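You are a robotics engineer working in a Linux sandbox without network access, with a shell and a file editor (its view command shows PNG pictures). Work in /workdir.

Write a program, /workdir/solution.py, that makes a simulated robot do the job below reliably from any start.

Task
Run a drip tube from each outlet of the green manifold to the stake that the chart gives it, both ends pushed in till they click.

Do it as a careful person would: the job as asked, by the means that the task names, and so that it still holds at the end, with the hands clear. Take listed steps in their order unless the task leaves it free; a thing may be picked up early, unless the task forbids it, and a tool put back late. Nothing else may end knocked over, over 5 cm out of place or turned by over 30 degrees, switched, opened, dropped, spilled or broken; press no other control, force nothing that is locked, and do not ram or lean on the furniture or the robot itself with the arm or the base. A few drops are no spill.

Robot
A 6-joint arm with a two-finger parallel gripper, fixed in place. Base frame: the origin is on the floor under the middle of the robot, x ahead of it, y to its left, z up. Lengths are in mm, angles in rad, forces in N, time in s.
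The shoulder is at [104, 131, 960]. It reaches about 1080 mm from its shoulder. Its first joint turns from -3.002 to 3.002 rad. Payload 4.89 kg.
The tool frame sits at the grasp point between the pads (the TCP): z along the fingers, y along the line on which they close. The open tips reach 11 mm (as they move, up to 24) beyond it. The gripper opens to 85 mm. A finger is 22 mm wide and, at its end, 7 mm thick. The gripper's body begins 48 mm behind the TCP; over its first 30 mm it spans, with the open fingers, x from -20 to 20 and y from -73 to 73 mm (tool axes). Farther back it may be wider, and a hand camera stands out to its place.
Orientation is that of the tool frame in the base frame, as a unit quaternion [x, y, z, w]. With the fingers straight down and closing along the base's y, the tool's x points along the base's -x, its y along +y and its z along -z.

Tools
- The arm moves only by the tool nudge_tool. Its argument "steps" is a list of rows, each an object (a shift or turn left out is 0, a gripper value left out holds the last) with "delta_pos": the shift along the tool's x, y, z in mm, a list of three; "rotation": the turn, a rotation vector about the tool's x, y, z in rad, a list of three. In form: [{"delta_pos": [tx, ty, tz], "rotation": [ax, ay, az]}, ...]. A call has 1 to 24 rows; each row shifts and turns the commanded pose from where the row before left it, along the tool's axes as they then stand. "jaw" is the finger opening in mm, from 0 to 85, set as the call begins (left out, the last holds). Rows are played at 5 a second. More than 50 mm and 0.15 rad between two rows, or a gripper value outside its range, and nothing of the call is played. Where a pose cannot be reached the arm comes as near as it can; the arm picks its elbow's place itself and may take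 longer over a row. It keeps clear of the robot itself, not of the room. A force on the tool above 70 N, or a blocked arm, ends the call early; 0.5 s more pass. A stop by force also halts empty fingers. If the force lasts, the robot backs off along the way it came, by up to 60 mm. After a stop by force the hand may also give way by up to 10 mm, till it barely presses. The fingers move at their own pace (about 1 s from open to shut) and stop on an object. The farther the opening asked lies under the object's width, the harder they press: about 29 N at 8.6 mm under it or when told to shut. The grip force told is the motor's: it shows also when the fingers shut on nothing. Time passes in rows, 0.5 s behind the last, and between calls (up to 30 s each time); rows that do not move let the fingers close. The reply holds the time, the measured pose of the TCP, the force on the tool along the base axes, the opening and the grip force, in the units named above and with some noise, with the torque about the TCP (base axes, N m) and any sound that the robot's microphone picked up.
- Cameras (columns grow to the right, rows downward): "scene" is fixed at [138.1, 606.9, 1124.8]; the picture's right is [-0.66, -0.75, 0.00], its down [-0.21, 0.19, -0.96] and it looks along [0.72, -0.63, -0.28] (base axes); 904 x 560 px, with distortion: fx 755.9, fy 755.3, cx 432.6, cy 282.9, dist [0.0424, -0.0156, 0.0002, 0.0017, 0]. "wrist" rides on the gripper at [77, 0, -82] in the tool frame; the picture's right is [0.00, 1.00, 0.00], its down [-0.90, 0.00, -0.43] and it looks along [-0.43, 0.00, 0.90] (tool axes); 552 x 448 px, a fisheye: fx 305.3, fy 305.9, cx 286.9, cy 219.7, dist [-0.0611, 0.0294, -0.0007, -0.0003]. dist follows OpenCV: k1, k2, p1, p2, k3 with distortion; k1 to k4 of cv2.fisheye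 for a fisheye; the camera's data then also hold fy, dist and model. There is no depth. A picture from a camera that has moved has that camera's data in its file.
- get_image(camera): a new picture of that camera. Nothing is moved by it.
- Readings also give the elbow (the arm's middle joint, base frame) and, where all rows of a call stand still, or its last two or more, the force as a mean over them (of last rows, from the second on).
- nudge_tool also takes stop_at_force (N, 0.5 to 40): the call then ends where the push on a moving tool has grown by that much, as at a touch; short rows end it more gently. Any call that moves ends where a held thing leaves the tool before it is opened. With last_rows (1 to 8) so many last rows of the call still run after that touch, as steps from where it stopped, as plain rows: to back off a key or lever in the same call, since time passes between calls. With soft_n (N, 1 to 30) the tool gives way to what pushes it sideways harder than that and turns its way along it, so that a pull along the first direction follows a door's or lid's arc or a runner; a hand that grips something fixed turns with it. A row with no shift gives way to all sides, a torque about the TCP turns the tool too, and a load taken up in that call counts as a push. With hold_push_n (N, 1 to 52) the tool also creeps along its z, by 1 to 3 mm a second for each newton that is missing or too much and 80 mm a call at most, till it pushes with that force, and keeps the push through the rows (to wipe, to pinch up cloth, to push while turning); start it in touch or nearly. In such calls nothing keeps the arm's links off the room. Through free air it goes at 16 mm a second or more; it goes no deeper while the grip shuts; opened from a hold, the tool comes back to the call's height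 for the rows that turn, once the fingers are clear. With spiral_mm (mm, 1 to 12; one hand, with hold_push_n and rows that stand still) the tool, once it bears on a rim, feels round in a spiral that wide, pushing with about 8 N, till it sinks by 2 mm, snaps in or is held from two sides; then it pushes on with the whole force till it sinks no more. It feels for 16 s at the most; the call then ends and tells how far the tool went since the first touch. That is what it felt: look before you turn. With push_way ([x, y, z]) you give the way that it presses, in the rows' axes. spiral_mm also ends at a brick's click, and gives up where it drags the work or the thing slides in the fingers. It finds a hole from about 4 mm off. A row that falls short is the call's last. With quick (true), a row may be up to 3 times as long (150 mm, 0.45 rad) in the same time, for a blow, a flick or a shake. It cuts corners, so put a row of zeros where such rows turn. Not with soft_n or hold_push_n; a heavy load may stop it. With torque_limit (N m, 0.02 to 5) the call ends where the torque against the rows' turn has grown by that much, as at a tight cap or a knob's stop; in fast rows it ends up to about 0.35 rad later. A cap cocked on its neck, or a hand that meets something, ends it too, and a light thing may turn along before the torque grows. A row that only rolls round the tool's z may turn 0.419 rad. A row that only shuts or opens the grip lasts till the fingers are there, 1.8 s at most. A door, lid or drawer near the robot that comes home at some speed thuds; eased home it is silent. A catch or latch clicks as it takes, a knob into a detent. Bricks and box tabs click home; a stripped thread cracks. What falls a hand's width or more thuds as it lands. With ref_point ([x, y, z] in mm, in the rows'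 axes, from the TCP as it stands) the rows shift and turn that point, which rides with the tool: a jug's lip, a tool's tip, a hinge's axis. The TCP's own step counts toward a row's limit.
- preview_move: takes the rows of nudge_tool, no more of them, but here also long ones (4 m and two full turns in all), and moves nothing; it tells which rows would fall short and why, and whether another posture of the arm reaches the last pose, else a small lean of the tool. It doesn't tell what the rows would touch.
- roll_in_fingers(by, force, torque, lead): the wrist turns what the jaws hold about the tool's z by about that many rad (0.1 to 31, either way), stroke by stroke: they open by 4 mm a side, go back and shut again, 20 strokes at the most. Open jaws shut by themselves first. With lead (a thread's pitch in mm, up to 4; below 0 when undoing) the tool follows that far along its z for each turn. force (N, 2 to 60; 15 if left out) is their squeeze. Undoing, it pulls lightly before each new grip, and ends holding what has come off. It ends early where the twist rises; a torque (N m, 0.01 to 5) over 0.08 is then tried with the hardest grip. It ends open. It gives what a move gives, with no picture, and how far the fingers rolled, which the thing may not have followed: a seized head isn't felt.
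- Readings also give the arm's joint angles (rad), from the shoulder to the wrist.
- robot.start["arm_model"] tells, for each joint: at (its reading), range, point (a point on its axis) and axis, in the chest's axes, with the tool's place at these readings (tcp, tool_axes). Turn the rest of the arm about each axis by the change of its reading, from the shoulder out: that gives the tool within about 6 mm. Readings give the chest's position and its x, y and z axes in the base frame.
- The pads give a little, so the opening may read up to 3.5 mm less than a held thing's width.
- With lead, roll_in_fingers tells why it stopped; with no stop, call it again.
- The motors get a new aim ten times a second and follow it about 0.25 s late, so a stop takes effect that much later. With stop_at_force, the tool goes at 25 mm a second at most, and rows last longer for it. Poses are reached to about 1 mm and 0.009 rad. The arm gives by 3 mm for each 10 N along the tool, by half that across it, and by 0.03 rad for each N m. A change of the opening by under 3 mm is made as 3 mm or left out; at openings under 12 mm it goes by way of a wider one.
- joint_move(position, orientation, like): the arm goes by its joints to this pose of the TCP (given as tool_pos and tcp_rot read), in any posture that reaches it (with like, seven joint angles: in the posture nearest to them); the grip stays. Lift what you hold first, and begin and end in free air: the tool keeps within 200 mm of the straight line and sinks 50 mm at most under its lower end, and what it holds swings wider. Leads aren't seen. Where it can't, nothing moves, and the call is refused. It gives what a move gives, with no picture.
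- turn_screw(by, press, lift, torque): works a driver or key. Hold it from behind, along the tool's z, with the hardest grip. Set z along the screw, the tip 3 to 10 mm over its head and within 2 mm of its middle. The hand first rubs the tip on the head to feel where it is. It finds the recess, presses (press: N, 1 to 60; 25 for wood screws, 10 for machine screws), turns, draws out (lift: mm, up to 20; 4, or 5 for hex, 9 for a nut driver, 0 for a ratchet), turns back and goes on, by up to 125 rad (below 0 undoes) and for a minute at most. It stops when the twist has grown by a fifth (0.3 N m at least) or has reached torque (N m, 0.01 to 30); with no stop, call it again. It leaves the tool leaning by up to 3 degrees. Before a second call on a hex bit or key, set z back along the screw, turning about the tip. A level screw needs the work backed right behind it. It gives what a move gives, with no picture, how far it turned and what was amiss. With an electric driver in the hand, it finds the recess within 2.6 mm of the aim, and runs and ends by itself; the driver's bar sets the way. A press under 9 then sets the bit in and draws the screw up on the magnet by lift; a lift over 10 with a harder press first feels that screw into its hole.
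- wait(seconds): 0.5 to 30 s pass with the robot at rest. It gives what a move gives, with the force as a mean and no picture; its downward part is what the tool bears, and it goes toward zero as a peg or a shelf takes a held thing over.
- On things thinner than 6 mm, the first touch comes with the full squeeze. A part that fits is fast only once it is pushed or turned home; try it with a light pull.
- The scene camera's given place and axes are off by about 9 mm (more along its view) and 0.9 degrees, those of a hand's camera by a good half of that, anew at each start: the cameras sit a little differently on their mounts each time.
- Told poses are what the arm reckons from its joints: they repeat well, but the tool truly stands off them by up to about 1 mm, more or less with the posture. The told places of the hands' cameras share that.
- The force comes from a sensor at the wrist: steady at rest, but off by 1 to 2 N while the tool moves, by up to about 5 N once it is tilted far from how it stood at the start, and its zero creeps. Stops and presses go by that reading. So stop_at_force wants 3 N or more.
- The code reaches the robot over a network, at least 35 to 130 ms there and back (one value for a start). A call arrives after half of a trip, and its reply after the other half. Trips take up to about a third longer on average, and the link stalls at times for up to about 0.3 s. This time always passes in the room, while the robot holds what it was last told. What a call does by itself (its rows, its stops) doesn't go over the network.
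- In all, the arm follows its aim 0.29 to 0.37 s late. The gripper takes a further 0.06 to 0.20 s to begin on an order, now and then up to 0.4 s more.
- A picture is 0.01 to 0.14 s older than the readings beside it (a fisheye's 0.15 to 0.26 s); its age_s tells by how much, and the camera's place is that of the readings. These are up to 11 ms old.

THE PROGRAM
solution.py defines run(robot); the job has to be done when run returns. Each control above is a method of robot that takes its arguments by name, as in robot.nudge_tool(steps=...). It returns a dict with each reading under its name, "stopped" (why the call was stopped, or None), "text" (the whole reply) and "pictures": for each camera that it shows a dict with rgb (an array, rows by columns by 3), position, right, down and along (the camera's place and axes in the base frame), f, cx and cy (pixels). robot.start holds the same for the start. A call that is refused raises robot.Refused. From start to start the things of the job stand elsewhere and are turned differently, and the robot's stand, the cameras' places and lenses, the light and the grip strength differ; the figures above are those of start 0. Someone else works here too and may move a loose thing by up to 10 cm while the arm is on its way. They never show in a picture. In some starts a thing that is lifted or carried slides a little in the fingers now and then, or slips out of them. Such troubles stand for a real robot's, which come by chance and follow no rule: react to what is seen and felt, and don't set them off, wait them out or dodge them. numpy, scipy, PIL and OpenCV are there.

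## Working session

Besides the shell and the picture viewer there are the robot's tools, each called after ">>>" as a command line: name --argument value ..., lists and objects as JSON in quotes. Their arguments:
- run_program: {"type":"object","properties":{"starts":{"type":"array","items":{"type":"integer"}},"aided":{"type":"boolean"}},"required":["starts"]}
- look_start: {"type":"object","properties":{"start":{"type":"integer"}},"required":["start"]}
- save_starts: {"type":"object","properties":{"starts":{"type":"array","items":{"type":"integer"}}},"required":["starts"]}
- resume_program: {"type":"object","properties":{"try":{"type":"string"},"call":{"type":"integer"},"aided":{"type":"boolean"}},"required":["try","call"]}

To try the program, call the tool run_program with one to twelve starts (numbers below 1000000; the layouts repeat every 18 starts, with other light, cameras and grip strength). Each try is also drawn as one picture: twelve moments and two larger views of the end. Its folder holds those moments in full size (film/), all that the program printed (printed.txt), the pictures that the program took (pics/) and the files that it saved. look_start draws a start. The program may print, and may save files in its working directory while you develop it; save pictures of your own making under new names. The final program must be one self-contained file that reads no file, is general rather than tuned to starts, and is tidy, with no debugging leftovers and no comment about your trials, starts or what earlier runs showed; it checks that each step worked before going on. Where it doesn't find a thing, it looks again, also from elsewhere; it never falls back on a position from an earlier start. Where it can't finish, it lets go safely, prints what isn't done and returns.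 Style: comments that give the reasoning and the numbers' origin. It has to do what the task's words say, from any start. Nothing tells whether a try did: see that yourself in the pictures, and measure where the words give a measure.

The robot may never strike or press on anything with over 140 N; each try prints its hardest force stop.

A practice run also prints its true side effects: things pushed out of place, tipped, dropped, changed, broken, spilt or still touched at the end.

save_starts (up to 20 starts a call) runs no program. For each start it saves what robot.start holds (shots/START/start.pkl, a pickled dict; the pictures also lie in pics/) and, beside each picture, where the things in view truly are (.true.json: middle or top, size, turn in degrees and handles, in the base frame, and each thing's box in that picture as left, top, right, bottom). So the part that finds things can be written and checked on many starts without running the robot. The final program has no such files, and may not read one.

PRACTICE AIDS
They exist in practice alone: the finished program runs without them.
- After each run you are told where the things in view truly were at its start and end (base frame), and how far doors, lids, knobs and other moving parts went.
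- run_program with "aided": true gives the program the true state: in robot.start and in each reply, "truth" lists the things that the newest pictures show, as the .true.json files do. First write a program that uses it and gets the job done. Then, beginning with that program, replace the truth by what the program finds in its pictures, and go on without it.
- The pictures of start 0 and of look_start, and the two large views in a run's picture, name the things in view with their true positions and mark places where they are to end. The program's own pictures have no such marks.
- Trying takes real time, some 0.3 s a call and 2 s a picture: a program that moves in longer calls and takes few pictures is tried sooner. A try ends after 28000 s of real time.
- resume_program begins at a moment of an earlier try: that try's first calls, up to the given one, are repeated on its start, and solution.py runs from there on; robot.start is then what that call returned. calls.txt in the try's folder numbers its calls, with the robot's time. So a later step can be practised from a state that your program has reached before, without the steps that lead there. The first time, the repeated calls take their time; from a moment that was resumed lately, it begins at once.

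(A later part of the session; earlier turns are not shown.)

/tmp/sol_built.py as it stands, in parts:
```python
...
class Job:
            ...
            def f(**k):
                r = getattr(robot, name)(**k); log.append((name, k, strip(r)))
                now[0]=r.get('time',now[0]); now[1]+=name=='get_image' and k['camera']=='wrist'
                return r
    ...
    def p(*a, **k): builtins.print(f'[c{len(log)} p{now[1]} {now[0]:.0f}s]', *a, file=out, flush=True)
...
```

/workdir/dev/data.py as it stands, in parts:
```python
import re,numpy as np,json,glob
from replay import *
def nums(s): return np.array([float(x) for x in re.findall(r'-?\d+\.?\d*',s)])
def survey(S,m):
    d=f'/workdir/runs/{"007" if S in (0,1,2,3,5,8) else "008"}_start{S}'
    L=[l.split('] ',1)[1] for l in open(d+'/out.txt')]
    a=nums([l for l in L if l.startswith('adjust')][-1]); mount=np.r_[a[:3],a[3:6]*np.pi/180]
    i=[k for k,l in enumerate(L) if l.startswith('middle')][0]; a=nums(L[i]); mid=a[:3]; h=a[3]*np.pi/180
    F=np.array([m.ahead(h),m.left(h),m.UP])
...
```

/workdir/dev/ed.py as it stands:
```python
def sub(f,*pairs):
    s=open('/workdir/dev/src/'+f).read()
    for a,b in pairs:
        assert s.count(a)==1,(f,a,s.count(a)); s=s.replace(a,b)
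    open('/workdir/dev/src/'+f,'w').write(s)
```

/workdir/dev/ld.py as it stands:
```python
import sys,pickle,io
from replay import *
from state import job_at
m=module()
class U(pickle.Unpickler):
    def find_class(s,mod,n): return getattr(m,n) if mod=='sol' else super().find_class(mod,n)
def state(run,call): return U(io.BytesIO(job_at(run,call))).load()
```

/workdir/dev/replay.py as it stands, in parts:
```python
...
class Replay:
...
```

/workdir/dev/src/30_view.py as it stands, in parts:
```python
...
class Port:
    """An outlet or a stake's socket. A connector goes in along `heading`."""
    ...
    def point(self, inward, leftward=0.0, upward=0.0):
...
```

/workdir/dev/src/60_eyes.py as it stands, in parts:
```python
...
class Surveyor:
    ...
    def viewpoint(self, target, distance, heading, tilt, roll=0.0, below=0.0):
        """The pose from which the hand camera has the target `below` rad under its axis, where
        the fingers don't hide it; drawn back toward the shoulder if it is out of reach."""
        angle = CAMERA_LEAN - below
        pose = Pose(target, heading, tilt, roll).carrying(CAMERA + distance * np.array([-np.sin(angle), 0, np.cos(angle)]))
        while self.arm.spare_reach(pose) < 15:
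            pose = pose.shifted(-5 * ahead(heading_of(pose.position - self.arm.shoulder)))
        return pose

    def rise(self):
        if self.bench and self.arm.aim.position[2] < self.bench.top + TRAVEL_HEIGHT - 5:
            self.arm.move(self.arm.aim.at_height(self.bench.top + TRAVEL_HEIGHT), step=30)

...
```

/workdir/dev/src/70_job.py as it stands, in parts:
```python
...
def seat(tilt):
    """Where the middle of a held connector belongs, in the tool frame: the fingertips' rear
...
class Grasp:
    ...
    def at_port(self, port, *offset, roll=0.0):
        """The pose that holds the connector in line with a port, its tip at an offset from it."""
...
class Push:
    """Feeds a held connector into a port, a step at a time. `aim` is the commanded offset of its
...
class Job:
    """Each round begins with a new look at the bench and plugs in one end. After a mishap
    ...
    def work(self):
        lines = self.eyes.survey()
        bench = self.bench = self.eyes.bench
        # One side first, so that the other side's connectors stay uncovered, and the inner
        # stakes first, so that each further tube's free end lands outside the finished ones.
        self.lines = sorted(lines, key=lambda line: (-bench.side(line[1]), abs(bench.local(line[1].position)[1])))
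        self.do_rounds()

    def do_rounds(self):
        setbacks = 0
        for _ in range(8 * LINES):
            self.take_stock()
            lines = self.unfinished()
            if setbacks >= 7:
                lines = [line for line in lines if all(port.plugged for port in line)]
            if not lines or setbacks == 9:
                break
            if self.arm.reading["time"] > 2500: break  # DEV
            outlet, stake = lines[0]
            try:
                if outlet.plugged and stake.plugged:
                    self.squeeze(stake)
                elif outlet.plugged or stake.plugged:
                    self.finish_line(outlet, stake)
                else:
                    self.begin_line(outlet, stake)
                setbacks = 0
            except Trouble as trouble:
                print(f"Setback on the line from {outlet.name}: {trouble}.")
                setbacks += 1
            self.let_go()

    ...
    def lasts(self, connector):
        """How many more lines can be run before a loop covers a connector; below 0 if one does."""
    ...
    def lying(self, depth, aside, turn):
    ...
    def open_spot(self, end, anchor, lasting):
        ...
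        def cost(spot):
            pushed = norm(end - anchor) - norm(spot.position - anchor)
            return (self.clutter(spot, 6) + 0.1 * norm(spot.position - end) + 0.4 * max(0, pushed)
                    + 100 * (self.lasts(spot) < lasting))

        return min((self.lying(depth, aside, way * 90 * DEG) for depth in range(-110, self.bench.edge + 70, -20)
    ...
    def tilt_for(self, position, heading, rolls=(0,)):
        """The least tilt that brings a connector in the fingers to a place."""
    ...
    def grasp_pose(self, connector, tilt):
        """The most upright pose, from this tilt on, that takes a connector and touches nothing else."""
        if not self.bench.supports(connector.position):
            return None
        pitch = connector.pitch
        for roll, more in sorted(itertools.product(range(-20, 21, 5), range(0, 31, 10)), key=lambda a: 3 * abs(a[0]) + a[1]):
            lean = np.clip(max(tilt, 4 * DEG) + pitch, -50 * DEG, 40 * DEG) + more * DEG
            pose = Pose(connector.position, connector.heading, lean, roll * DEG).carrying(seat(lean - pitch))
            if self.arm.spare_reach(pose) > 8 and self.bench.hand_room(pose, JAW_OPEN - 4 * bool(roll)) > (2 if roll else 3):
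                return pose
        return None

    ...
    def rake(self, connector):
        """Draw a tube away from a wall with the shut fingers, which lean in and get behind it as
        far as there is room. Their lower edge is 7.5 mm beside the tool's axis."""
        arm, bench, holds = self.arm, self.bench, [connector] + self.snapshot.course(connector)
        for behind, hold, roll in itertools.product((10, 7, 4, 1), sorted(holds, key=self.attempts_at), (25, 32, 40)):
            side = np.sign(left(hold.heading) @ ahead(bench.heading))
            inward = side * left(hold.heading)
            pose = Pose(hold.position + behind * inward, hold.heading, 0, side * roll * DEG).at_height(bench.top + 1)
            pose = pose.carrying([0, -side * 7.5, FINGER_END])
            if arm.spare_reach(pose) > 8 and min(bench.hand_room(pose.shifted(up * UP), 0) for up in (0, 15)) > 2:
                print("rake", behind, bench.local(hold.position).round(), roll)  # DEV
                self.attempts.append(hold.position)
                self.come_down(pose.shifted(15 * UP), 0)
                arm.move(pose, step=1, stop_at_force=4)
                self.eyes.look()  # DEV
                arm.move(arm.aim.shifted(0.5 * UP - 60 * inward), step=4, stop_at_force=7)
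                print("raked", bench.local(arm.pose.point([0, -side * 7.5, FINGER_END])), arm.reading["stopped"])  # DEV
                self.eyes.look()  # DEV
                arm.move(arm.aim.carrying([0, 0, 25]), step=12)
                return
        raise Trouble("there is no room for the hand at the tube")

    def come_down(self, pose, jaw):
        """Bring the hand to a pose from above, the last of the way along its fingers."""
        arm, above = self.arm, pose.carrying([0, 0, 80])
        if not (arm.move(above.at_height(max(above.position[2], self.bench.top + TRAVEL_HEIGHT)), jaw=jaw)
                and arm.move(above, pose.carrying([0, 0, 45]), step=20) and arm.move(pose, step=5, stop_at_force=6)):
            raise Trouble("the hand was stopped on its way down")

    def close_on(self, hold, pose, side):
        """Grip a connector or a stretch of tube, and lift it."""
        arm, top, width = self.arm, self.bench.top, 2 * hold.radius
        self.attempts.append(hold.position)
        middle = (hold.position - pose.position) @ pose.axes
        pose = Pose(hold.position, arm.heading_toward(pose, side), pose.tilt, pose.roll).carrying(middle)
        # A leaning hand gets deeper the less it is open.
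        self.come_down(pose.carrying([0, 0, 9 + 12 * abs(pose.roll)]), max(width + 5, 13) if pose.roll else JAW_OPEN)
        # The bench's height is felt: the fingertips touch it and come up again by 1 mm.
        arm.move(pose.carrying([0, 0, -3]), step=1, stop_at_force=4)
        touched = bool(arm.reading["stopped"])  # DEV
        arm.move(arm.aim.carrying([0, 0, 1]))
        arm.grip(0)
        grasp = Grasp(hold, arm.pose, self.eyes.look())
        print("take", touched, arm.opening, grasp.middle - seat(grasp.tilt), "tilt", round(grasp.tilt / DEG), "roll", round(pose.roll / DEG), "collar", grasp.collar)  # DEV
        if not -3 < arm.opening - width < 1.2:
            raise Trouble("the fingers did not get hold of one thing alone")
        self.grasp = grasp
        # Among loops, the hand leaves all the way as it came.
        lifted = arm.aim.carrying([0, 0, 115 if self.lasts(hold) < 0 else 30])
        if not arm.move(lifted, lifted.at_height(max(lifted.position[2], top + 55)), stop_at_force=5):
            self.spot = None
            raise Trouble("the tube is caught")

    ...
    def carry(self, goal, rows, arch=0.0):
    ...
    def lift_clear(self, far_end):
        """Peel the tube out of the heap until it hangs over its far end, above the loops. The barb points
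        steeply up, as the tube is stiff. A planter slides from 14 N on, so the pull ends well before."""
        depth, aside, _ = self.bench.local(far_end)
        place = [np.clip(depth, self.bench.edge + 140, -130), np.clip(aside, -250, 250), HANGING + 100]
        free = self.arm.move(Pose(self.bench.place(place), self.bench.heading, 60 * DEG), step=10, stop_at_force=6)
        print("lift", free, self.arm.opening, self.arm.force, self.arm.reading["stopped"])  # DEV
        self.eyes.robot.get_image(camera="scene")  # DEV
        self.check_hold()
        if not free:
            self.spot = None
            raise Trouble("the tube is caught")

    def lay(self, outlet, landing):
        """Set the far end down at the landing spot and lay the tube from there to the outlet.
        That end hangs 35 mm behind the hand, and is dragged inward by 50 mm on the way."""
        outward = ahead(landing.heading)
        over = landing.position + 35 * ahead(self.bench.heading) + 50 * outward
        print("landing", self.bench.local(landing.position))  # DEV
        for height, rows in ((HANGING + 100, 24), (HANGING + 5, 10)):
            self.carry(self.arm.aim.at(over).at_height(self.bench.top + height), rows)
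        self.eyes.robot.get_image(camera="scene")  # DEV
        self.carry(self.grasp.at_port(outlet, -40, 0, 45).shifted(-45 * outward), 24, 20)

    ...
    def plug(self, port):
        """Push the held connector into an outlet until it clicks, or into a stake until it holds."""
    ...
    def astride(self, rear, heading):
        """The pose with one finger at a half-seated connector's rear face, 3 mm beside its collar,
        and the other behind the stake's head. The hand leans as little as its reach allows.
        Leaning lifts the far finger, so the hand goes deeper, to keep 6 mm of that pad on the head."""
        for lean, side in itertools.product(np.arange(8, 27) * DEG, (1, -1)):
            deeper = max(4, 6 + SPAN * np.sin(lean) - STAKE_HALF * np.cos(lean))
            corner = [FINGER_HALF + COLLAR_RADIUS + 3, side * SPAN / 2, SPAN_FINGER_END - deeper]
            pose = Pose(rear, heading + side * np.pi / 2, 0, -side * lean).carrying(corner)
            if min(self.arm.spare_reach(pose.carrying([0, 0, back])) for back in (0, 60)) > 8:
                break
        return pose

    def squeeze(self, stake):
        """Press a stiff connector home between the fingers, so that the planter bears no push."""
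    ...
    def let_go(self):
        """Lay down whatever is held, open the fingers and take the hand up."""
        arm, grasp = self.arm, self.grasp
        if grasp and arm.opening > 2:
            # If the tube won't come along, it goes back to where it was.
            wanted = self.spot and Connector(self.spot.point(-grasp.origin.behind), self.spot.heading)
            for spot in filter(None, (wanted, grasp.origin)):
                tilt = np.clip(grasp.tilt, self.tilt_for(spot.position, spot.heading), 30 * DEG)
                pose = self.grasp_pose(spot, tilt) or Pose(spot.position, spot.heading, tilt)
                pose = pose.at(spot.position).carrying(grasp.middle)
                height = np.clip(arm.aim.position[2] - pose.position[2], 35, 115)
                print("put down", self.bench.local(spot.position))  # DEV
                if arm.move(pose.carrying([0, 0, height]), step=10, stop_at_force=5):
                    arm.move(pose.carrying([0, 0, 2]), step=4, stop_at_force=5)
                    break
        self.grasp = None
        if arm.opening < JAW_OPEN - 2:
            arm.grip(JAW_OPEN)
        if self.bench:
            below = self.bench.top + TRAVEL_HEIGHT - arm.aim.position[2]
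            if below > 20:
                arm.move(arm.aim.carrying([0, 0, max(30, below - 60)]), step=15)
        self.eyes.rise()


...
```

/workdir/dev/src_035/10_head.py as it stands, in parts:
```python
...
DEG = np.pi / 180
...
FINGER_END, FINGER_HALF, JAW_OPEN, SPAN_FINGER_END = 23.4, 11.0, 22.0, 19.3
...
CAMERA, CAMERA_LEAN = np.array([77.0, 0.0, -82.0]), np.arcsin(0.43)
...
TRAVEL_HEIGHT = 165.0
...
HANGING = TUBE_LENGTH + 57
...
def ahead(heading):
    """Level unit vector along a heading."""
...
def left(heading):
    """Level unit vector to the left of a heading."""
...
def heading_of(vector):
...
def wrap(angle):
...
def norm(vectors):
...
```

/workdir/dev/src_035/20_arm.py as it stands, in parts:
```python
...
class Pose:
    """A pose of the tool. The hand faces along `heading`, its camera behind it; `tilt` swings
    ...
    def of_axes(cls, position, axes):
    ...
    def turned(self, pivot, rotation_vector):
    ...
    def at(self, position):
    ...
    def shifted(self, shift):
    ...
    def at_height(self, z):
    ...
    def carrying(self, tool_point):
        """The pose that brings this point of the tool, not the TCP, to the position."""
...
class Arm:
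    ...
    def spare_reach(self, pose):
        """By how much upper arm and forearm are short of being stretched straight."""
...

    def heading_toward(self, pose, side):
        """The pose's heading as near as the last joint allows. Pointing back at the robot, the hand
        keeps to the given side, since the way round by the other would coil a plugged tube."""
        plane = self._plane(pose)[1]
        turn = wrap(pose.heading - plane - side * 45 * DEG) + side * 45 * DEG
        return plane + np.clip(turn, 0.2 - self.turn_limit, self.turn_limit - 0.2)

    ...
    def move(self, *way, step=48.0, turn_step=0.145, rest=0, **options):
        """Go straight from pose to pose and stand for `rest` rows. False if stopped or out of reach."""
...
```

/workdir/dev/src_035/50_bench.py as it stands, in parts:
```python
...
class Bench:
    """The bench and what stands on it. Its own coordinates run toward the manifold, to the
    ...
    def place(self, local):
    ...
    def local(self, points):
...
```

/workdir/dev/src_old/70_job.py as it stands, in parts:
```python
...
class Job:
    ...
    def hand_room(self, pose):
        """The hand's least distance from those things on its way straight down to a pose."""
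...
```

```bash
cd /workdir/dev; cat > benches.py <<'EOF'
from ld import *
import data
RUNS='34_0 35_19 35_20 34_21 34_4 33_5 35_24 35_25 35_26 34_9 34_28 35_29 34_30 34_13 35_32 35_33 8_16 34_35'.split()
def job(S):
    j=m.Job(Replay(RUNS[S] if S!=16 else '34_0'))
    if S==16:
        d=data.survey(S,m); outs=[m.Port(d.middle+m.left(d.heading)*36*(2.5-k),d.heading) for k in range(6)]
        b=m.Bench(outs); b.stakes=d.stakes; b.edge=-330; j.lines=list(zip(b.outlets,b.stakes))
    else:
        s=state(RUNS[S],45)['job']; b=s['bench']; j.lines=s['lines']
    j.bench=j.eyes.bench=b; return j
if __name__=='__main__':
  for S in range(18):
    j=job(S); b=j.bench; A=j.arm
    out=[]
    for o,st in ((b.outlets[0],1),(b.outlets[-1],-1)):
        aside=b.local(o.position)[1]+st*380
        out.append([round(A.spare_reach(m.Pose(b.place([b.edge+155,aside,h]),b.heading,60*m.DEG))) for h in (m.HANGING+100,m.HANGING+5)])
    sq=[(round(j.astride(s.point(-27),s.heading).roll/m.DEG),round(j.tilt_for(s.point(-5),s.heading,(-12*m.DEG,12*m.DEG))/m.DEG)) for s in sorted(b.stakes,key=lambda s:-b.local(s.position)[1])[::5]]
    print(S,b.middle.round(),round(b.heading/m.DEG),b.edge,out,sq,[round(b.local(s.position)[1]) for s in b.stakes])
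EOF
python3 benches.py
```

```text
0 [911.  43. 776.] 2 -309 [[69, 116], [89, 139]] [(14, 22), (-8, 4)] [263, 334, -194, 191, -265, -337]
1 [889.  84. 771.] 7 -309 [[99, 146], [89, 138]] [(-8, 5), (-8, 4)] [267, 338, -196, 196, -268, -339]
2 [851. -41. 770.] -4 -308 [[106, 154], [129, 181]] [(-8, 4), (-8, 4)] [261, 332, -200, 189, -272, -343]
3 [901. -23. 781.] 1 -308 [[100, 149], [66, 115]] [(-8, 7), (-8, 9)] [270, 342, -183, 198, -255, -327]
4 [923.  40. 773.] -1 -309 [[43, 87], [105, 154]] [(15, 22), (-8, 6)] [270, 342, -193, 198, -265, -337]
5 [908.  64. 781.] -5 -309 [[0, 43], [153, 207]] [(20, 26), (-8, 4)] [269, 340, -202, 197, -274, -346]
6 [ 628. -352.  783.] 2 -308 [[378, 463], [-88, -42]] [(-8, 4), (-8, 13)] [268, 340, -180, 196, -252, -324]
7 [885. 138. 773.] 2 -308 [[25, 68], [154, 207]] [(13, 22), (-8, 4)] [271, 343, -185, 200, -257, -329]
8 [817. 105. 782.] 5 -308 [[104, 154], [147, 202]] [(-8, 4), (-8, 4)] [266, 338, -196, 195, -268, -339]
9 [803.  66. 780.] 0 -310 [[99, 148], [175, 233]] [(-8, 4), (-8, 4)] [268, 340, -177, 196, -249, -321]
10 [796.  56. 782.] -2 -309 [[84, 133], [194, 254]] [(-8, 4), (-8, 4)] [270, 342, -193, 198, -265, -337]
11 [900.  86. 773.] 2 -309 [[54, 99], [117, 168]] [(-8, 7), (-8, 4)] [264, 336, -191, 192, -263, -335]
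12 [849. -23. 776.] -5 -308 [[84, 131], [148, 202]] [(-8, 4), (-8, 4)] [264, 335, -193, 195, -265, -337]
13 [577. 538. 775.] 41 -309 [[97, 145], [182, 240]] [(-8, 4), (-8, 4)] [270, 341, -199, 198, -270, -342]
14 [ 898. -105.  771.] -5 -309 [[103, 151], [71, 118]] [(-8, 4), (-8, 4)] [259, 330, -187, 188, -259, -331]
15 [876. -67. 779.] -2 -307 [[115, 165], [79, 128]] [(-8, 4), (-8, 6)] [268, 338, -185, 197, -257, -329]
16 [819.  31. 772.] -2 -330 [[111, 160], [178, 236]] [(-8, 4), (-8, 4)] [337, 265, 193, -194, -266, -338]
17 [825.  46. 780.] 6 -309 [[141, 193], [112, 165]] [(-8, 4), (-8, 4)] [250, 322, -193, 179, -265, -337]
```

```bash
cd /workdir/dev; python3 - <<'EOF'
from benches import *
j=job(6); b=j.bench; A=j.arm; D=m.DEG
print(A.length,A.wrist_length,A.hand_length,A.side_offset,A.shoulder,b.top)
for dep in (-80,-190):
  for aside in (-300,-340,-380,-420,-460,-500):
    row=[]
    for h in (0,-45,-90,-135,180,90):
        c=j.lying(dep,aside,h*D); p=j.grasp_pose(c,0)
        row.append(p and (round(p.tilt/D),round(p.roll/D),round(A.spare_reach(p)),round(A.spare_reach(p.carrying([0,0,80]))),round(A.spare_reach(p.carrying([0,0,80]).at_height(b.top+165)))))
    print(dep,aside,row)
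for t in (0,-10,-20,-30,-40,-50):
    print(t,[round(A.spare_reach(m.Pose(b.place([b.edge+120,a,m.HANGING+100])+35*m.ahead(b.heading+t*D),b.heading+t*D,60*D))) for a in (-400,-434,-470)])
print([round(A.spare_reach(m.Pose(b.place([-130,a,m.HANGING+100]),b.heading,60*D))) for a in (-250,250)])
EOF
grep -E "A \[|B \(|landing" ../runs/035_start24/out.txt | cut -c1-120 | head -24
```

```text
816.9323838368648 100.05663 242.05498 133.96483999999998 [ 59.8  -0.1 960. ] 742.6524430668379
-80 -300 [(4, 0, 103, 96, 83), (4, 0, 113, 109, 96), (4, 5, 122, 121, 108), None, None, (4, -5, 82, 72, 59)]
-80 -340 [(4, 0, 69, 63, 51), (24, 0, 160, 188, 178), (4, 5, 88, 88, 76), None, None, (4, -5, 49, 38, 26)]
-80 -380 [(4, 0, 35, 29, 17), (4, 0, 46, 43, 31), (4, 5, 55, 55, 43), None, None, (4, -5, 14, 4, -8)]
-80 -420 [(14, 0, 22, 24, 12), (4, 0, 12, 9, -2), (4, 5, 21, 21, 10), None, None, (4, -20, 11, 10, -1)]
-80 -460 [(34, 0, 19, 32, 23), (14, 0, 19, 32, 22), (14, 5, 23, 37, 28), (4, 15, 23, 39, 29), None, None]
-80 -500 [(34, -10, 14, 40, 32), (24, 0, 20, 48, 40), (24, 5, 20, 49, 41), (14, 20, 14, 42, 34), None, None]
-190 -300 [(4, 0, 158, 150, 135), (4, 0, 169, 164, 150), (4, 0, 167, 162, 148), (4, 0, 153, 144, 131), (4, 0, 135, 122, 108), (4, 0, 125, 110, 96)]
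-190 -340 [(4, 0, 122, 114, 101), (4, 0, 134, 129, 116), (4, 0, 132, 128, 115), (4, 0, 119, 110, 97), (4, 0, 100, 88, 75), (4, 0, 90, 75, 61)]
-190 -380 [(4, 0, 86, 78, 66), (4, 0, 98, 94, 81), (4, 0, 97, 93, 80), (4, 0, 83, 76, 63), (4, 0, 65, 53, 41), (4, 0, 54, 39, 26)]
-190 -420 [(4, 0, 49, 42, 30), (4, 0, 62, 58, 46), (4, 0, 61, 57, 45), (4, 0, 48, 41, 29), (4, 0, 30, 18, 6), (4, 0, 18, 3, -9)]
-190 -460 [(4, 0, 13, 6, -6), (4, 0, 25, 22, 10), (4, 0, 25, 22, 10), (4, 0, 12, 5, -6), (4, 5, 14, 10, -1), (4, -20, 13, 9, -3)]
-190 -500 [(14, -5, 12, 18, 7), (14, 0, 29, 40, 30), (14, 0, 28, 40, 30), (14, 5, 11, 18, 7), (4, 15, 17, 28, 18), None]
0 [-31, -58, -88]
-10 [2, -25, -55]
-20 [26, -2, -31]
-30 [43, 15, -14]
-40 [55, 28, -1]
-50 [63, 36, 8]
[83, 351]
[c45 p22 76s] A [-50. 342.   6.] [-152. -101.    6.] 80 0 wait 3 [3, 3, 3, 4, 4, 6]
[c61 p25 143s] landing [-188.    311.98    6.5 ]
[c95 p32 206s] B (array([-198.,  301.,    6.]), 75) [ 4.36 64.92 74.87]
[c139 p43 293s] A [ -89. -215.    6.] [-102.  242.    6.] 59 0 wait 2 [2, 2, 3, 3, 5]
[c155 p46 358s] landing [-188.    420.11    6.5 ]
[c185 p53 412s] B (array([-202.,  409.,    6.]), 80) [  3.41 416.91 436.49]
[c234 p64 524s] A [-208. -224.    6.] [-160.  229.    6.] 71 0 wait 2 [1, 2, 3, 4]
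[c250 p67 591s] landing [-188.   384.1    6.5]
[c279 p74 643s] B (array([-186.,  379.,    6.]), 63) [  3.93 158.4  329.17]
[c330 p85 752s] A [ -44. -143.    6.] [-20. 301.   6.] 154 0 wait 0 [0, 1, 3]
[c358 p93 814s] A [-19. 306.   6.] [ -46. -135.    6.] 183 None wait 0 [0, 2, 3]
[c386 p101 886s] A [-50. -90.   6.] [-39. 198.  89.] 40 0 wait 0 [0, 2, 3]
[c402 p104 945s] landing [-188.   -311.99    6.5 ]
[c431 p111 997s] B (array([-210., -293.,    6.]), -97) [ 7.17 76.31 89.41]
[c481 p122 1099s] A [-83. 148.   6.] [-131. -288.    6.] 33 0 wait 1 [1, 2]
[c507 p130 1160s] A [-130. -285.    6.] [-81. 153.   6.] 13 0 wait 0 [0, 2]
[c523 p133 1219s] landing [-188.   -384.09    6.5 ]
[c541 p138 1272s] A [-164. -327.   11.] [-259. -253.    6.] -116 0 wait 2 [2, 2]
[c557 p141 1328s] landing [-218.   -384.09    6.5 ]
[c575 p146 1380s] A [-124. -364.   12.] [-261. -266.    6.] -118 0 wait 2 [2, 2]
[c591 p149 1435s] landing [-188.   -384.09    6.5 ]
[c609 p154 1487s] A [-167. -359.   11.] [-267. -304.   11.] -117 0 wait 2 [2, 2]
[c625 p157 1543s] landing [-218.   -384.09    6.5 ]
[c643 p162 1595s] A [-201. -367.   11.] [-261. -327.   11.] -114 0 wait 2 [2, 2]
```

```bash
cd /workdir/dev; cat > /tmp/e2.py <<'EOF'
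import sys; sys.path.insert(0,'/workdir/dev')
from ed import sub
sub('20_arm.py',('''    def heading_toward(self''','''    def within_reach(self, pose):
        """The pose, drawn back toward the shoulder if the arm is too short for it."""
        while self.spare_reach(pose) < 10:
            pose = pose.shifted(-5 * ahead(heading_of(pose.position - self.shoulder)))
        return pose

    def heading_toward(self'''))
sub('60_eyes.py',('''        the fingers don't hide it; drawn back toward the shoulder if it is out of reach."""
        angle = CAMERA_LEAN - below
        pose = Pose(target, heading, tilt, roll).carrying(CAMERA + distance * np.array([-np.sin(angle), 0, np.cos(angle)]))
        while self.arm.spare_reach(pose) < 15:
            pose = pose.shifted(-5 * ahead(heading_of(pose.position - self.arm.shoulder)))
        return pose
''','''        the fingers don't hide it."""
        sight = np.array([-np.sin(CAMERA_LEAN - below), 0, np.cos(CAMERA_LEAN - below)])
        return self.arm.within_reach(Pose(target, heading, tilt, roll).carrying(CAMERA + distance * sight))
'''),
('''            self.arm.move(self.arm.aim.at_height(self.bench.top + TRAVEL_HEIGHT), step=30)''',
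'''            self.arm.move(self.arm.within_reach(self.arm.aim.at_height(self.bench.top + TRAVEL_HEIGHT)), step=30)'''))
sub('70_job.py',
('''            if self.arm.spare_reach(pose) > 8 and self.bench.hand_room(pose, JAW_OPEN - 4 * bool(roll)) > (2 if roll else 3):
                return pose''','''            if self.arm.can_approach(pose) and self.bench.hand_room(pose, JAW_OPEN - 4 * bool(roll)) > (2 if roll else 3):
                return pose'''),
('''            if arm.spare_reach(pose) > 8 and min(bench''','''            if arm.can_approach(pose) and min(bench'''),
('''            if min(self.arm.spare_reach(pose.carrying([0, 0, back])) for back in (0, 60)) > 8:''','''            if self.arm.can_approach(pose):'''),
('''        if not (arm.move(above.at_height(max(above.position[2], self.bench.top + TRAVEL_HEIGHT)), jaw=jaw)
                and arm.move(above''','''        high = arm.within_reach(above.at_height(max(above.position[2], self.bench.top + TRAVEL_HEIGHT)))
        if not (arm.move(high, jaw=jaw)
                and arm.move(above'''),
('''        lifted = arm.aim.carrying([0, 0, 115 if self.lasts(hold) < 0 else 30])
''','''        lifted = arm.within_reach(arm.aim.carrying([0, 0, 115 if self.lasts(hold) < 0 else 30]))
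'''),
('''                    + 100 * (self.lasts(spot) < lasting))''','''                    + 100 * (self.lasts(spot) < lasting)
                    + 300 * (self.arm.spare_reach(Pose(spot.position, spot.heading)) < 25))'''),
('''A planter slides from 14 N on, so the pull ends well before."""''','''If it is caught, the pull ends before it drags a planter far."""'''),
('''        free = self.arm.move(Pose(self.bench.place(place), self.bench.heading, 60 * DEG), step=10, stop_at_force=6)''',
'''        high = self.arm.within_reach(Pose(self.bench.place(place), self.bench.heading, 60 * DEG))
        free = self.arm.move(high, step=10, stop_at_force=6)'''),
('''        outward = ahead(landing.heading)
        over = landing.position + 35 * ahead(self.bench.heading) + 50 * outward
        print("landing", self.bench.local(landing.position))  # DEV
        for height, rows in ((HANGING + 100, 24), (HANGING + 5, 10)):
            self.carry(self.arm.aim.at(over).at_height(self.bench.top + height), rows)
''','''        bench = self.bench
        # Far to the robot's side the hand turns outward, which lengthens its reach.
        for beyond, turn in itertools.product(range(50, -100, -20), np.linspace(0, 0.5, 4)):
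            heading = bench.heading + turn * wrap(landing.heading - bench.heading)
            over = Pose(landing.point(beyond) + 35 * ahead(heading), heading, 60 * DEG).at_height(bench.top + HANGING + 100)
            if self.arm.spare_reach(over) > 10:
                break
        print("landing", bench.local(landing.position), beyond, turn)  # DEV
        self.carry(over, 24)
        self.carry(over.at_height(bench.top + HANGING + 5), 10)
'''),
('''.shifted(-45 * outward), 24, 20)''','''.shifted(-45 * ahead(landing.heading)), 24, 20)'''),
('''                    arm.move(pose.carrying([0, 0, 2]), step=4, stop_at_force=5)
                    break
''','''                    arm.move(pose.carrying([0, 0, 2]), step=4, stop_at_force=5)
                    if spot is wanted:
                        self.attempts = [place for place in self.attempts if norm(place - self.spot.position) > 40]
                    break
'''))
sub('20_arm.py',('''    def within_reach(self''','''    def can_approach(self, pose):
        """Whether the hand can come to a pose from 80 mm back along its fingers."""
        return self.spare_reach(pose) > 8 and self.spare_reach(pose.carrying([0, 0, 80])) > 4

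    def within_reach(self'''))
EOF
python3 /tmp/e2.py; python3 build.py; python3 - <<'EOF'
from benches import *
D=m.DEG
class G(m.Grasp):
    def __init__(s,t): s.tilt=t; s.axis=np.array([-np.cos(t),0,np.sin(t)]); s.middle=m.seat(t); s.tip=s.middle+m.BARB_TIP*s.axis
for S in (0,4,5,6,7,13):
    j=job(S); b=j.bench; A=j.arm
    for st in sorted(b.stakes,key=lambda s:-b.local(s.position)[1])[::5]:
        side=b.side(st); g=G(j.tilt_for(st.point(-5),st.heading,(-12*D,12*D)))
        r=st.point(-27); p=j.astride(r,st.heading); line=m.SPAN*m.ahead(st.heading)+13*(m.UP-p.axes[:,0]/2)
        P=m.Push(A,b,g,st)
        print(S,side,round(g.tilt/D),[round(A.spare_reach(q)) for q in (m.Pose(st.point(-25,-side*35,75),st.heading,33*D).carrying(g.tip),g.at_port(st,-17,0,30),g.at_port(st,12),g.at_port(st,-17,0,80))],(np.array(P.rolls)[[0,-1]]/D).round(),'sq',round(p.roll/D),[round(A.spare_reach(p.turned(r,a*D*line/m.norm(line)))) for a in (-18,-9,0,9,18)])
EOF
```

```text
0 1 22 [118, 64, 44, 54] [-16.  20.] sq 14 [-40, -15, 9, 30, 48]
0 -1 4 [206, 79, 57, 66] [-20.  20.] sq -8 [86, 76, 64, 48, 30]
4 1 22 [118, 64, 43, 55] [-16.  20.] sq 15 [-35, -12, 9, 28, 44]
4 -1 6 [178, 59, 37, 47] [-20.  16.] sq -8 [63, 51, 36, 18, -3]
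5 1 26 [100, 61, 39, 52] [-16.  20.] sq 20 [-32, -11, 9, 25, 40]
5 -1 4 [238, 109, 89, 96] [-20.  20.] sq -8 [119, 109, 96, 79, 60]
6 1 4 [501, 382, 365, 360] [-20.  20.] sq -8 [377, 375, 369, 361, 349]
6 -1 13 [144, 73, 64, 60] [-20.  14.] sq -8 [123, 92, 57, 19, -21]
7 1 22 [119, 64, 46, 55] [-14.  20.] sq 13 [-43, -15, 11, 35, 56]
7 -1 4 [239, 111, 90, 98] [-20.  20.] sq -8 [124, 113, 98, 80, 59]
13 1 4 [225, 109, 92, 96] [-20.  20.] sq -8 [40, 62, 84, 103, 120]
13 -1 4 [319, 191, 171, 176] [-20.  20.] sq -8 [202, 192, 178, 161, 141]
```

```bash
cd /workdir/dev; python3 - <<'EOF'
from ed import sub
sub('70_job.py',('''                    self.squeeze(stake)
                elif''','''                    for outlet, stake in lines:
                        self.squeeze(stake)
                        self.let_go()
                elif'''))
EOF
python3 build.py; python3 - <<'EOF'
# kinematic dry run of the changed handling code
from benches import *
D=m.DEG
class Fake:
    def __init__(s,j): s.j=j; s.p=j.arm.aim.position.copy(); s.A=j.arm.aim.axes.copy(); s.o=12.8; s.port=None; s.n=0
    def get_image(s,**k): pass
    def nudge_tool(s,steps,jaw=None,**k):
        assert 0<len(steps)<=24; worst=1e9
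        for r in steps:
            assert m.norm(r['delta_pos'])<=50 and m.norm(r.get('rotation',[0]))<=.15,r
            s.p=s.p+s.A@r['delta_pos']; s.A=s.A@m.Rotation.from_rotvec(r.get('rotation',[0,0,0])).as_matrix()
            worst=min(worst,s.j.arm.spare_reach(m.Pose.of_axes(s.p,s.A)))
        q=m.Pose.of_axes(s.p,s.A); F=np.zeros(3); h=''
        if s.port:
            d=(q.point(s.g.tip)-s.port.position)@m.ahead(s.port.heading); F=-np.interp(d,[2,4,5,5.2,6.8,9,12,13],[0,4,4,0,0,9,5,30])*m.ahead(s.port.heading); h='snap'*int(d>11.5)
        else: print('   ',len(steps),s.j.bench.local(q.position).round(),round(m.wrap(q.heading-s.j.bench.heading)/D),round(q.tilt/D),round(worst))
        s.n+=1
        return dict(tool_pos=s.p,tcp_rot=m.Rotation.from_matrix(s.A).as_quat(),opening=s.o,stopped=None,text="",contact_force=F,heard=h)
class G(m.Grasp):
    def __init__(s,t): s.tilt=t; s.axis=np.array([-np.cos(t),0,np.sin(t)]); s.middle=m.seat(t); s.tip=s.middle+m.BARB_TIP*s.axis
    def slid(s,*a): return 0.
j=job(6); f=j.arm.robot=j.eyes.robot=Fake(j); j.eyes.look=lambda *w,**k: w and j.arm.move(*w,**k); m.find_hole=lambda *a:None
j.grasp=f.g=G(10*D); j.lift_clear(j.bench.place([-100,-300,0])); j.lay(j.bench.outlets[5],j.lying(-188,-420,-90*D))
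for p in (j.bench.outlets[5],j.bench.stakes[5]):
    j.grasp=f.g; f.port=p; f.n=0; j.plug(p); print(p.plugged,p.clicked,f.n)
EOF
```

```text
    24 [-203. -114.  481.] -1 33 187
    19 [-130. -250.  585.] 0 60 83
lift True 12.8 [0. 0. 0.] None
landing [-188.  -420.     6.5] 30 0.5
    24 [-163. -475.  585.] -45 60 20
    10 [-163. -475.  490.] -45 60 21
    24 [-72. -45. 104.] 0 10 65
before outlet 6 0.0 None
  log [(2.0, 0, 2.0, -0.0, -0.0, 0.0, 0.0, 0.0), (4.0, 0, 4.0, -0.0, -0.0, 4.0, 0.0, 0.0), (6.0, 0, 6.0, -0.0, -0.0, 0.0, 0.0, 0.0), (8.0, 0, 8.0, -0.0, -0.0, 4.9, 0.0, 0.0), (10.0, 0, 10.0, -0.0, -0.0, 7.7, 0.0, 0.0), (12.0, 0, 12.0, -0.0, -0.0, 5.0, 0.0, 0.0), (14.5, 0, 14.5, -0.0, -0.0, 30.0, 0.0, 0.0)] # -12 2
pushed outlet 6 snapsnap 14.5 slid 0.0 [ 5.5 -0.   0. ] [0. 0. 0.]
True True 10
before the stake of line 6 0.0 None
  log [(0.8, 0, 0.8, 0.0, -0.0, 0.0, 0.0, 0.0), (1.6, 0, 1.6, 0.0, -0.0, 0.0, 0.0, 0.0), (2.4, 0, 2.4, 0.0, -0.0, 0.8, 0.0, 0.0), (3.2, 0, 3.2, 0.0, -0.0, 2.4, 0.0, 0.0), (4.0, 0, 4.0, 0.0, -0.0, 4.0, 0.0, 0.0), (3.9, 1, 3.8, 0.0, -0.0, 3.7, 0.0, 0.0), (3.9, 1, 3.9, 0.0, -0.0, 3.9, 0.0, 0.0), (4.1, 1, 4.1, 0.0, -0.0, 4.0, 0.0, 0.0), (4.4, 1, 4.4, 0.0, -0.0, 4.0, 0.0, 0.0), (4.9, 1, 4.9, 0.0, -0.0, 4.0, 0.0, 0.0), (5.5, 1, 5.5, 0.0, -0.0, 0.0, 0.0, 0.0), (6.2, 1, 6.2, 0.0, -0.0, 0.0, 0.0, 0.0), (6.9, 1, 6.9, 0.0, -0.0, 0.3, 0.0, 0.0), (7.6, 1, 7.6, 0.0, -0.0, 3.2, 0.0, 0.0)] # -20 12
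pushed the stake of line 6  7.6 slid 0.0 [ 6.62 -0.    0.  ] [0. 0. 0.]
True False 17
```

>>> run_program --starts '[19,20,24,34,23,47,22,18]'

```text
start 19: the program ran to its end; ended at 2188 s after 882 calls; force stops 0; side effects: none; picture: runs/038_start19/film.png
truly, at the start (base frame, mm): drip tube middle [589.0, 97.0, 735.0]; tube connector middle [649.0, 301.0, 739.0], turned -38.0 degrees; tube connector middle [648.0, -115.0, 739.0], turned -146.0 degrees; drip tube middle [782.0, 197.0, 735.0]; tube connector middle [701.0, 413.0, 738.0], turned 99.0 degrees; tube connector middle [862.0, -20.0, 738.0], turned -176.0 degrees; drip tube middle [709.0, 58.0, 735.0]; tube connector middle [668.0, 283.0, 738.0], turned 0.0 degrees; tube connector middle [736.0, -169.0, 738.0], turned -168.0 degrees; drip tube middle [764.0, 89.0, 735.0]; tube connector middle [710.0, 312.0, 738.0], turned 47.0 degrees; tube connector middle [781.0, -140.0, 738.0], turned 103.0 degrees; drip tube middle [796.0, -19.0, 735.0]; tube connector middle [778.0, 212.0, 744.0], turned 81.0 degrees; tube connector middle [814.0, -249.0, 738.0], turned 77.0 degrees; drip tube middle [783.0, 65.0, 741.0]
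truly, at the end (base frame, mm): drip tube middle [783.0, -135.0, 785.0]; tube connector middle [891.0, -7.0, 772.0], turned -80.0 degrees; tube connector middle [884.0, -258.0, 833.0], turned -91.0 degrees; drip tube middle [776.0, -87.0, 773.0]; tube connector middle [887.0, 29.0, 772.0], turned -57.0 degrees; tube connector middle [877.0, -186.0, 833.0], turned -98.0 degrees; drip tube middle [758.0, 257.0, 779.0]; tube connector middle [839.0, 407.0, 833.0], turned -58.0 degrees; tube connector middle [875.0, 137.0, 772.0], turned -87.0 degrees; drip tube middle [759.0, 240.0, 773.0]; tube connector middle [870.0, 172.0, 772.0], turned 77.0 degrees; tube connector middle [867.0, 340.0, 834.0], turned -107.0 degrees; drip tube middle [773.0, -21.0, 766.0]; tube connector middle [870.0, -115.0, 832.0], turned 53.0 degrees; tube connector middle [878.0, 101.0, 772.0], turned 154.0 degrees; drip tube middle [783.0, 164.0, 770.0]

start 20: the program ran to its end; ended at 1868 s after 788 calls; force stops 0; side effects: none; picture: runs/038_start20/film.png
truly, at the start (base frame, mm): drip tube middle [644.0, -141.0, 735.0]; tube connector middle [626.0, 87.0, 737.0], turned -172.0 degrees; tube connector middle [675.0, -370.0, 737.0], turned 3.0 degrees; drip tube middle [631.0, -57.0, 734.0]; tube connector middle [572.0, 162.0, 737.0], turned -168.0 degrees; tube connector middle [619.0, -283.0, 737.0], turned 143.0 degrees; drip tube middle [728.0, -147.0, 735.0]; tube connector middle [669.0, 72.0, 737.0], turned -141.0 degrees; tube connector middle [720.0, -372.0, 737.0], turned -14.0 degrees; drip tube middle [715.0, 21.0, 734.0]; tube connector middle [721.0, 252.0, 737.0], turned 33.0 degrees; tube connector middle [710.0, -210.0, 737.0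], turned 80.0 degrees; drip tube middle [741.0, -35.0, 736.0]; tube connector middle [768.0, 193.0, 737.0], turned 172.0 degrees; tube connector middle [765.0, -259.0, 737.0], turned 16.0 degrees; drip tube middle [761.0, 50.0, 735.0]
truly, at the end (base frame, mm): drip tube middle [715.0, -206.0, 773.0]; tube connector middle [797.0, -319.0, 832.0], turned 96.0 degrees; tube connector middle [839.0, -94.0, 770.0], turned 88.0 degrees; drip tube middle [722.0, -257.0, 789.0]; tube connector middle [809.0, -390.0, 833.0], turned 99.0 degrees; tube connector middle [836.0, -130.0, 770.0], turned -98.0 degrees; drip tube middle [735.0, 146.0, 782.0]; tube connector middle [824.0, 285.0, 832.0], turned -82.0 degrees; tube connector middle [846.0, 14.0, 770.0], turned 95.0 degrees; drip tube middle [726.0, 128.0, 779.0]; tube connector middle [832.0, 213.0, 832.0], turned -70.0 degrees; tube connector middle [848.0, 50.0, 770.0], turned -112.0 degrees; drip tube middle [720.0, -134.0, 765.0]; tube connector middle [786.0, -248.0, 832.0], turned 95.0 degrees; tube connector middle [844.0, -22.0, 770.0], turned 106.0 degrees; drip tube middle [735.0, 45.0, 767.0]

start 24: the program ran to its end; ended at 2371 s after 994 calls; force stops 0; side effects: none; picture: runs/038_start24/film.png
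truly, at the start (base frame, mm): drip tube middle [430.0, -355.0, 746.0]; tube connector middle [359.0, -145.0, 749.0], turned -149.0 degrees; tube connector middle [393.0, -568.0, 749.0], turned -36.0 degrees; drip tube middle [460.0, -358.0, 746.0]; tube connector middle [459.0, -128.0, 749.0], turned 63.0 degrees; tube connector middle [430.0, -586.0, 749.0], turned 66.0 degrees; drip tube middle [527.0, -433.0, 747.0]; tube connector middle [541.0, -205.0, 749.0], turned 37.0 degrees; tube connector middle [513.0, -645.0, 751.0], turned -35.0 degrees; drip tube middle [515.0, -235.0, 747.0]; tube connector middle [564.0, -11.0, 749.0], turned 168.0 degrees; tube connector middle [481.0, -461.0, 749.0], turned -1.0 degrees; drip tube middle [523.0, -343.0, 747.0]; tube connector middle [517.0, -112.0, 749.0], turned 3.0 degrees; tube connector middle [550.0, -572.0, 749.0], turned -117.0 degrees; drip tube middle [578.0, -270.0, 746.0]
truly, at the end (base frame, mm): drip tube middle [511.0, -562.0, 793.0]; tube connector middle [622.0, -442.0, 782.0], turned -50.0 degrees; tube connector middle [612.0, -677.0, 844.0], turned -93.0 degrees; drip tube middle [505.0, -166.0, 795.0]; tube connector middle [616.0, -298.0, 783.0], turned 94.0 degrees; tube connector middle [593.0, -24.0, 844.0], turned 106.0 degrees; drip tube middle [510.0, -507.0, 780.0]; tube connector middle [621.0, -406.0, 783.0], turned -89.0 degrees; tube connector middle [606.0, -606.0, 844.0], turned -104.0 degrees; drip tube middle [511.0, -265.0, 780.0]; tube connector middle [619.0, -370.0, 782.0], turned 88.0 degrees; tube connector middle [615.0, -166.0, 845.0], turned 98.0 degrees; drip tube middle [501.0, -207.0, 801.0]; tube connector middle [606.0, -94.0, 845.0], turned -83.0 degrees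; tube connector middle [615.0, -262.0, 782.0], turned -102.0 degrees; drip tube middle [514.0, -430.0, 777.0]

start 34: the program ran to its end; ended at 1774 s after 770 calls; force stops 0; side effects: none; picture: runs/038_start34/film.png
truly, at the start (base frame, mm): drip tube middle [568.0, 39.0, 735.0]; tube connector middle [557.0, 268.0, 738.0], turned 179.0 degrees; tube connector middle [539.0, -189.0, 738.0], turned 144.0 degrees; drip tube middle [615.0, 67.0, 735.0]; tube connector middle [613.0, 297.0, 738.0], turned 74.0 degrees; tube connector middle [603.0, -163.0, 738.0], turned 170.0 degrees; drip tube middle [702.0, -46.0, 735.0]; tube connector middle [704.0, 185.0, 738.0], turned 178.0 degrees; tube connector middle [698.0, -277.0, 738.0], turned 31.0 degrees; drip tube middle [745.0, 192.0, 735.0]; tube connector middle [753.0, 423.0, 738.0], turned 27.0 degrees; tube connector middle [736.0, -39.0, 738.0], turned 53.0 degrees; drip tube middle [755.0, -64.0, 735.0]; tube connector middle [800.0, 163.0, 738.0], turned 29.0 degrees; tube connector middle [713.0, -291.0, 738.0], turned 71.0 degrees; drip tube middle [766.0, 120.0, 737.0]
truly, at the end (base frame, mm): drip tube middle [702.0, -188.0, 787.0]; tube connector middle [806.0, -58.0, 772.0], turned 60.0 degrees; tube connector middle [802.0, -313.0, 834.0], turned -83.0 degrees; drip tube middle [696.0, -135.0, 775.0]; tube connector middle [809.0, -22.0, 772.0], turned -31.0 degrees; tube connector middle [793.0, -242.0, 834.0], turned -84.0 degrees; drip tube middle [723.0, 128.0, 770.0]; tube connector middle [809.0, 14.0, 772.0], turned 60.0 degrees; tube connector middle [845.0, 219.0, 834.0], turned 99.0 degrees; drip tube middle [697.0, -68.0, 768.0]; tube connector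 middle [810.0, 50.0, 772.0], turned 85.0 degrees; tube connector middle [783.0, -170.0, 834.0], turned -87.0 degrees; drip tube middle [714.0, 210.0, 776.0]; tube connector middle [838.0, 290.0, 834.0], turned -81.0 degrees; tube connector middle [812.0, 122.0, 772.0], turned 156.0 degrees; drip tube middle [723.0, 232.0, 786.0]

start 23: the program ran to its end; ended at 2314 s after 992 calls; force stops 1, the hardest at 128 N; side effects: none; picture: runs/038_start23/film.png
truly, at the start (base frame, mm): drip tube middle [711.0, 41.0, 743.0]; tube connector middle [739.0, 269.0, 746.0], turned 150.0 degrees; tube connector middle [654.0, -182.0, 747.0], turned 145.0 degrees; drip tube middle [841.0, 226.0, 746.0]; tube connector middle [788.0, 451.0, 746.0], turned 14.0 degrees; tube connector middle [855.0, 5.0, 747.0], turned 165.0 degrees; drip tube middle [689.0, 33.0, 746.0]; tube connector middle [763.0, 234.0, 747.0], turned -67.0 degrees; tube connector middle [681.0, -189.0, 747.0], turned -145.0 degrees; drip tube middle [782.0, 121.0, 743.0]; tube connector middle [745.0, 341.0, 746.0], turned -166.0 degrees; tube connector middle [746.0, -104.0, 747.0], turned 27.0 degrees; drip tube middle [852.0, 54.0, 745.0]; tube connector middle [939.0, 264.0, 746.0], turned -29.0 degrees; tube connector middle [819.0, -171.0, 747.0], turned 178.0 degrees; drip tube middle [841.0, 112.0, 745.0]
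truly, at the end (base frame, mm): drip tube middle [801.0, -143.0, 783.0]; tube connector middle [894.0, 12.0, 780.0], turned -95.0 degrees; tube connector middle [871.0, -293.0, 841.0], turned -77.0 degrees; drip tube middle [807.0, -65.0, 781.0]; tube connector middle [900.0, 83.0, 780.0], turned -94.0 degrees; tube connector middle [855.0, -222.0, 842.0], turned -76.0 degrees; drip tube middle [816.0, -192.0, 809.0]; tube connector middle [891.0, -25.0, 780.0], turned 89.0 degrees; tube connector middle [887.0, -362.0, 841.0], turned 98.0 degrees; drip tube middle [817.0, 256.0, 781.0]; tube connector middle [905.0, 155.0, 780.0], turned 62.0 degrees; tube connector middle [945.0, 334.0, 842.0], turned 93.0 degrees; drip tube middle [831.0, 274.0, 794.0]; tube connector middle [948.0, 406.0, 842.0], turned -100.0 degrees; tube connector middle [903.0, 119.0, 780.0], turned 92.0 degrees; drip tube middle [819.0, 171.0, 777.0]

start 47: the program ran to its end; ended at 2572 s after 982 calls; force stops 0; side effects: none; picture: runs/038_start47/film.png
truly, at the start (base frame, mm): drip tube middle [661.0, 103.0, 736.0]; tube connector middle [620.0, 329.0, 739.0], turned -169.0 degrees; tube connector middle [655.0, -126.0, 739.0], turned 1.0 degrees; drip tube middle [699.0, 98.0, 736.0]; tube connector middle [719.0, 327.0, 739.0], turned 8.0 degrees; tube connector middle [678.0, -131.0, 739.0], turned 26.0 degrees; drip tube middle [729.0, -48.0, 736.0]; tube connector middle [731.0, 181.0, 739.0], turned -10.0 degrees; tube connector middle [768.0, -274.0, 739.0], turned -168.0 degrees; drip tube middle [770.0, 102.0, 738.0]; tube connector middle [818.0, 325.0, 740.0], turned -112.0 degrees; tube connector middle [738.0, -121.0, 739.0], turned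 20.0 degrees; drip tube middle [828.0, 38.0, 736.0]; tube connector middle [805.0, 268.0, 739.0], turned 49.0 degrees; tube connector middle [855.0, -191.0, 739.0], turned 115.0 degrees; drip tube middle [830.0, 153.0, 737.0]
truly, at the end (base frame, mm): drip tube middle [789.0, -131.0, 788.0]; tube connector middle [892.0, -251.0, 834.0], turned 92.0 degrees; tube connector middle [895.0, -5.0, 773.0], turned 104.0 degrees; drip tube middle [780.0, -14.0, 770.0]; tube connector middle [874.0, -108.0, 834.0], turned -100.0 degrees; tube connector middle [890.0, 103.0, 772.0], turned 63.0 degrees; drip tube middle [796.0, -96.0, 798.0]; tube connector middle [893.0, 31.0, 772.0], turned -85.0 degrees; tube connector middle [882.0, -180.0, 833.0], turned -81.0 degrees; drip tube middle [757.0, 256.0, 776.0]; tube connector middle [848.0, 348.0, 834.0], turned -85.0 degrees; tube connector middle [887.0, 175.0, 773.0], turned -88.0 degrees; drip tube middle [773.0, 270.0, 781.0]; tube connector middle [888.0, 139.0, 773.0], turned -90.0 degrees; tube connector middle [846.0, 419.0, 834.0], turned -91.0 degrees; drip tube middle [770.0, 169.0, 766.0]

start 22: the program ran to its end; ended at 1789 s after 782 calls; force stops 0; side effects: none; picture: runs/038_start22/film.png
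truly, at the start (base frame, mm): drip tube middle [721.0, -14.0, 738.0]; tube connector middle [688.0, 211.0, 740.0], turned -155.0 degrees; tube connector middle [676.0, -230.0, 740.0], turned -29.0 degrees; drip tube middle [707.0, 91.0, 736.0]; tube connector middle [730.0, 321.0, 740.0], turned 124.0 degrees; tube connector middle [681.0, -138.0, 740.0], turned 154.0 degrees; drip tube middle [778.0, -48.0, 737.0]; tube connector middle [753.0, 180.0, 740.0], turned 13.0 degrees; tube connector middle [783.0, -275.0, 740.0], turned -161.0 degrees; drip tube middle [906.0, 91.0, 736.0]; tube connector middle [907.0, 322.0, 740.0], turned 154.0 degrees; tube connector middle [913.0, -140.0, 740.0], turned 12.0 degrees; drip tube middle [835.0, -32.0, 738.0]; tube connector middle [887.0, 190.0, 740.0], turned -29.0 degrees; tube connector middle [849.0, -256.0, 740.0], turned -167.0 degrees; drip tube middle [837.0, 140.0, 737.0]
truly, at the end (base frame, mm): drip tube middle [811.0, -179.0, 786.0]; tube connector middle [913.0, -50.0, 773.0], turned -57.0 degrees; tube connector middle [915.0, -304.0, 835.0], turned -85.0 degrees; drip tube middle [807.0, -126.0, 776.0]; tube connector middle [914.0, -14.0, 773.0], turned 4.0 degrees; tube connector middle [909.0, -232.0, 835.0], turned -86.0 degrees; drip tube middle [810.0, -53.0, 769.0]; tube connector middle [903.0, -160.0, 835.0], turned 93.0 degrees; tube connector middle [914.0, 58.0, 773.0], turned -94.0 degrees; drip tube middle [812.0, 225.0, 778.0]; tube connector middle [915.0, 130.0, 773.0], turned 60.0 degrees; tube connector middle [929.0, 311.0, 835.0], turned 90.0 degrees; drip tube middle [827.0, 244.0, 791.0]; tube connector middle [932.0, 383.0, 835.0], turned -93.0 degrees; tube connector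 middle [915.0, 94.0, 773.0], turned -91.0 degrees; drip tube middle [818.0, 138.0, 770.0]

start 18: the program ran to its end; ended at 2049 s after 855 calls; force stops 0; side effects: none; picture: runs/038_start18/film.png
truly, at the start (base frame, mm): drip tube middle [715.0, -48.0, 739.0]; tube connector middle [724.0, 183.0, 743.0], turned 11.0 degrees; tube connector middle [702.0, -278.0, 743.0], turned -179.0 degrees; drip tube middle [693.0, 64.0, 739.0]; tube connector middle [706.0, 291.0, 743.0], turned -167.0 degrees; tube connector middle [634.0, -157.0, 743.0], turned -18.0 degrees; drip tube middle [807.0, 3.0, 743.0]; tube connector middle [787.0, 232.0, 743.0], turned -166.0 degrees; tube connector middle [833.0, -226.0, 743.0], turned -3.0 degrees; drip tube middle [881.0, 227.0, 739.0]; tube connector middle [775.0, 420.0, 743.0], turned -145.0 degrees; tube connector middle [890.0, 5.0, 743.0], turned -7.0 degrees; drip tube middle [794.0, 95.0, 739.0]; tube connector middle [768.0, 325.0, 743.0], turned 21.0 degrees; tube connector middle [803.0, -135.0, 743.0], turned 119.0 degrees; drip tube middle [849.0, 76.0, 739.0]
truly, at the end (base frame, mm): drip tube middle [787.0, -110.0, 778.0]; tube connector middle [882.0, -222.0, 837.0], turned 76.0 degrees; tube connector middle [904.0, -11.0, 776.0], turned 151.0 degrees; drip tube middle [786.0, -160.0, 786.0]; tube connector middle [905.0, -47.0, 776.0], turned 86.0 degrees; tube connector middle [875.0, -294.0, 837.0], turned -111.0 degrees; drip tube middle [808.0, 236.0, 789.0]; tube connector middle [911.0, 375.0, 838.0], turned -70.0 degrees; tube connector middle [901.0, 97.0, 776.0], turned 92.0 degrees; drip tube middle [791.0, -54.0, 772.0]; tube connector middle [902.0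, 61.0, 776.0], turned 117.0 degrees; tube connector middle [887.0, -150.0, 837.0], turned -117.0 degrees; drip tube middle [794.0, 220.0, 778.0]; tube connector middle [899.0, 133.0, 776.0], turned 44.0 degrees; tube connector middle [909.0, 303.0, 837.0], turned 112.0 degrees; drip tube middle [806.0, 137.0, 773.0]
```

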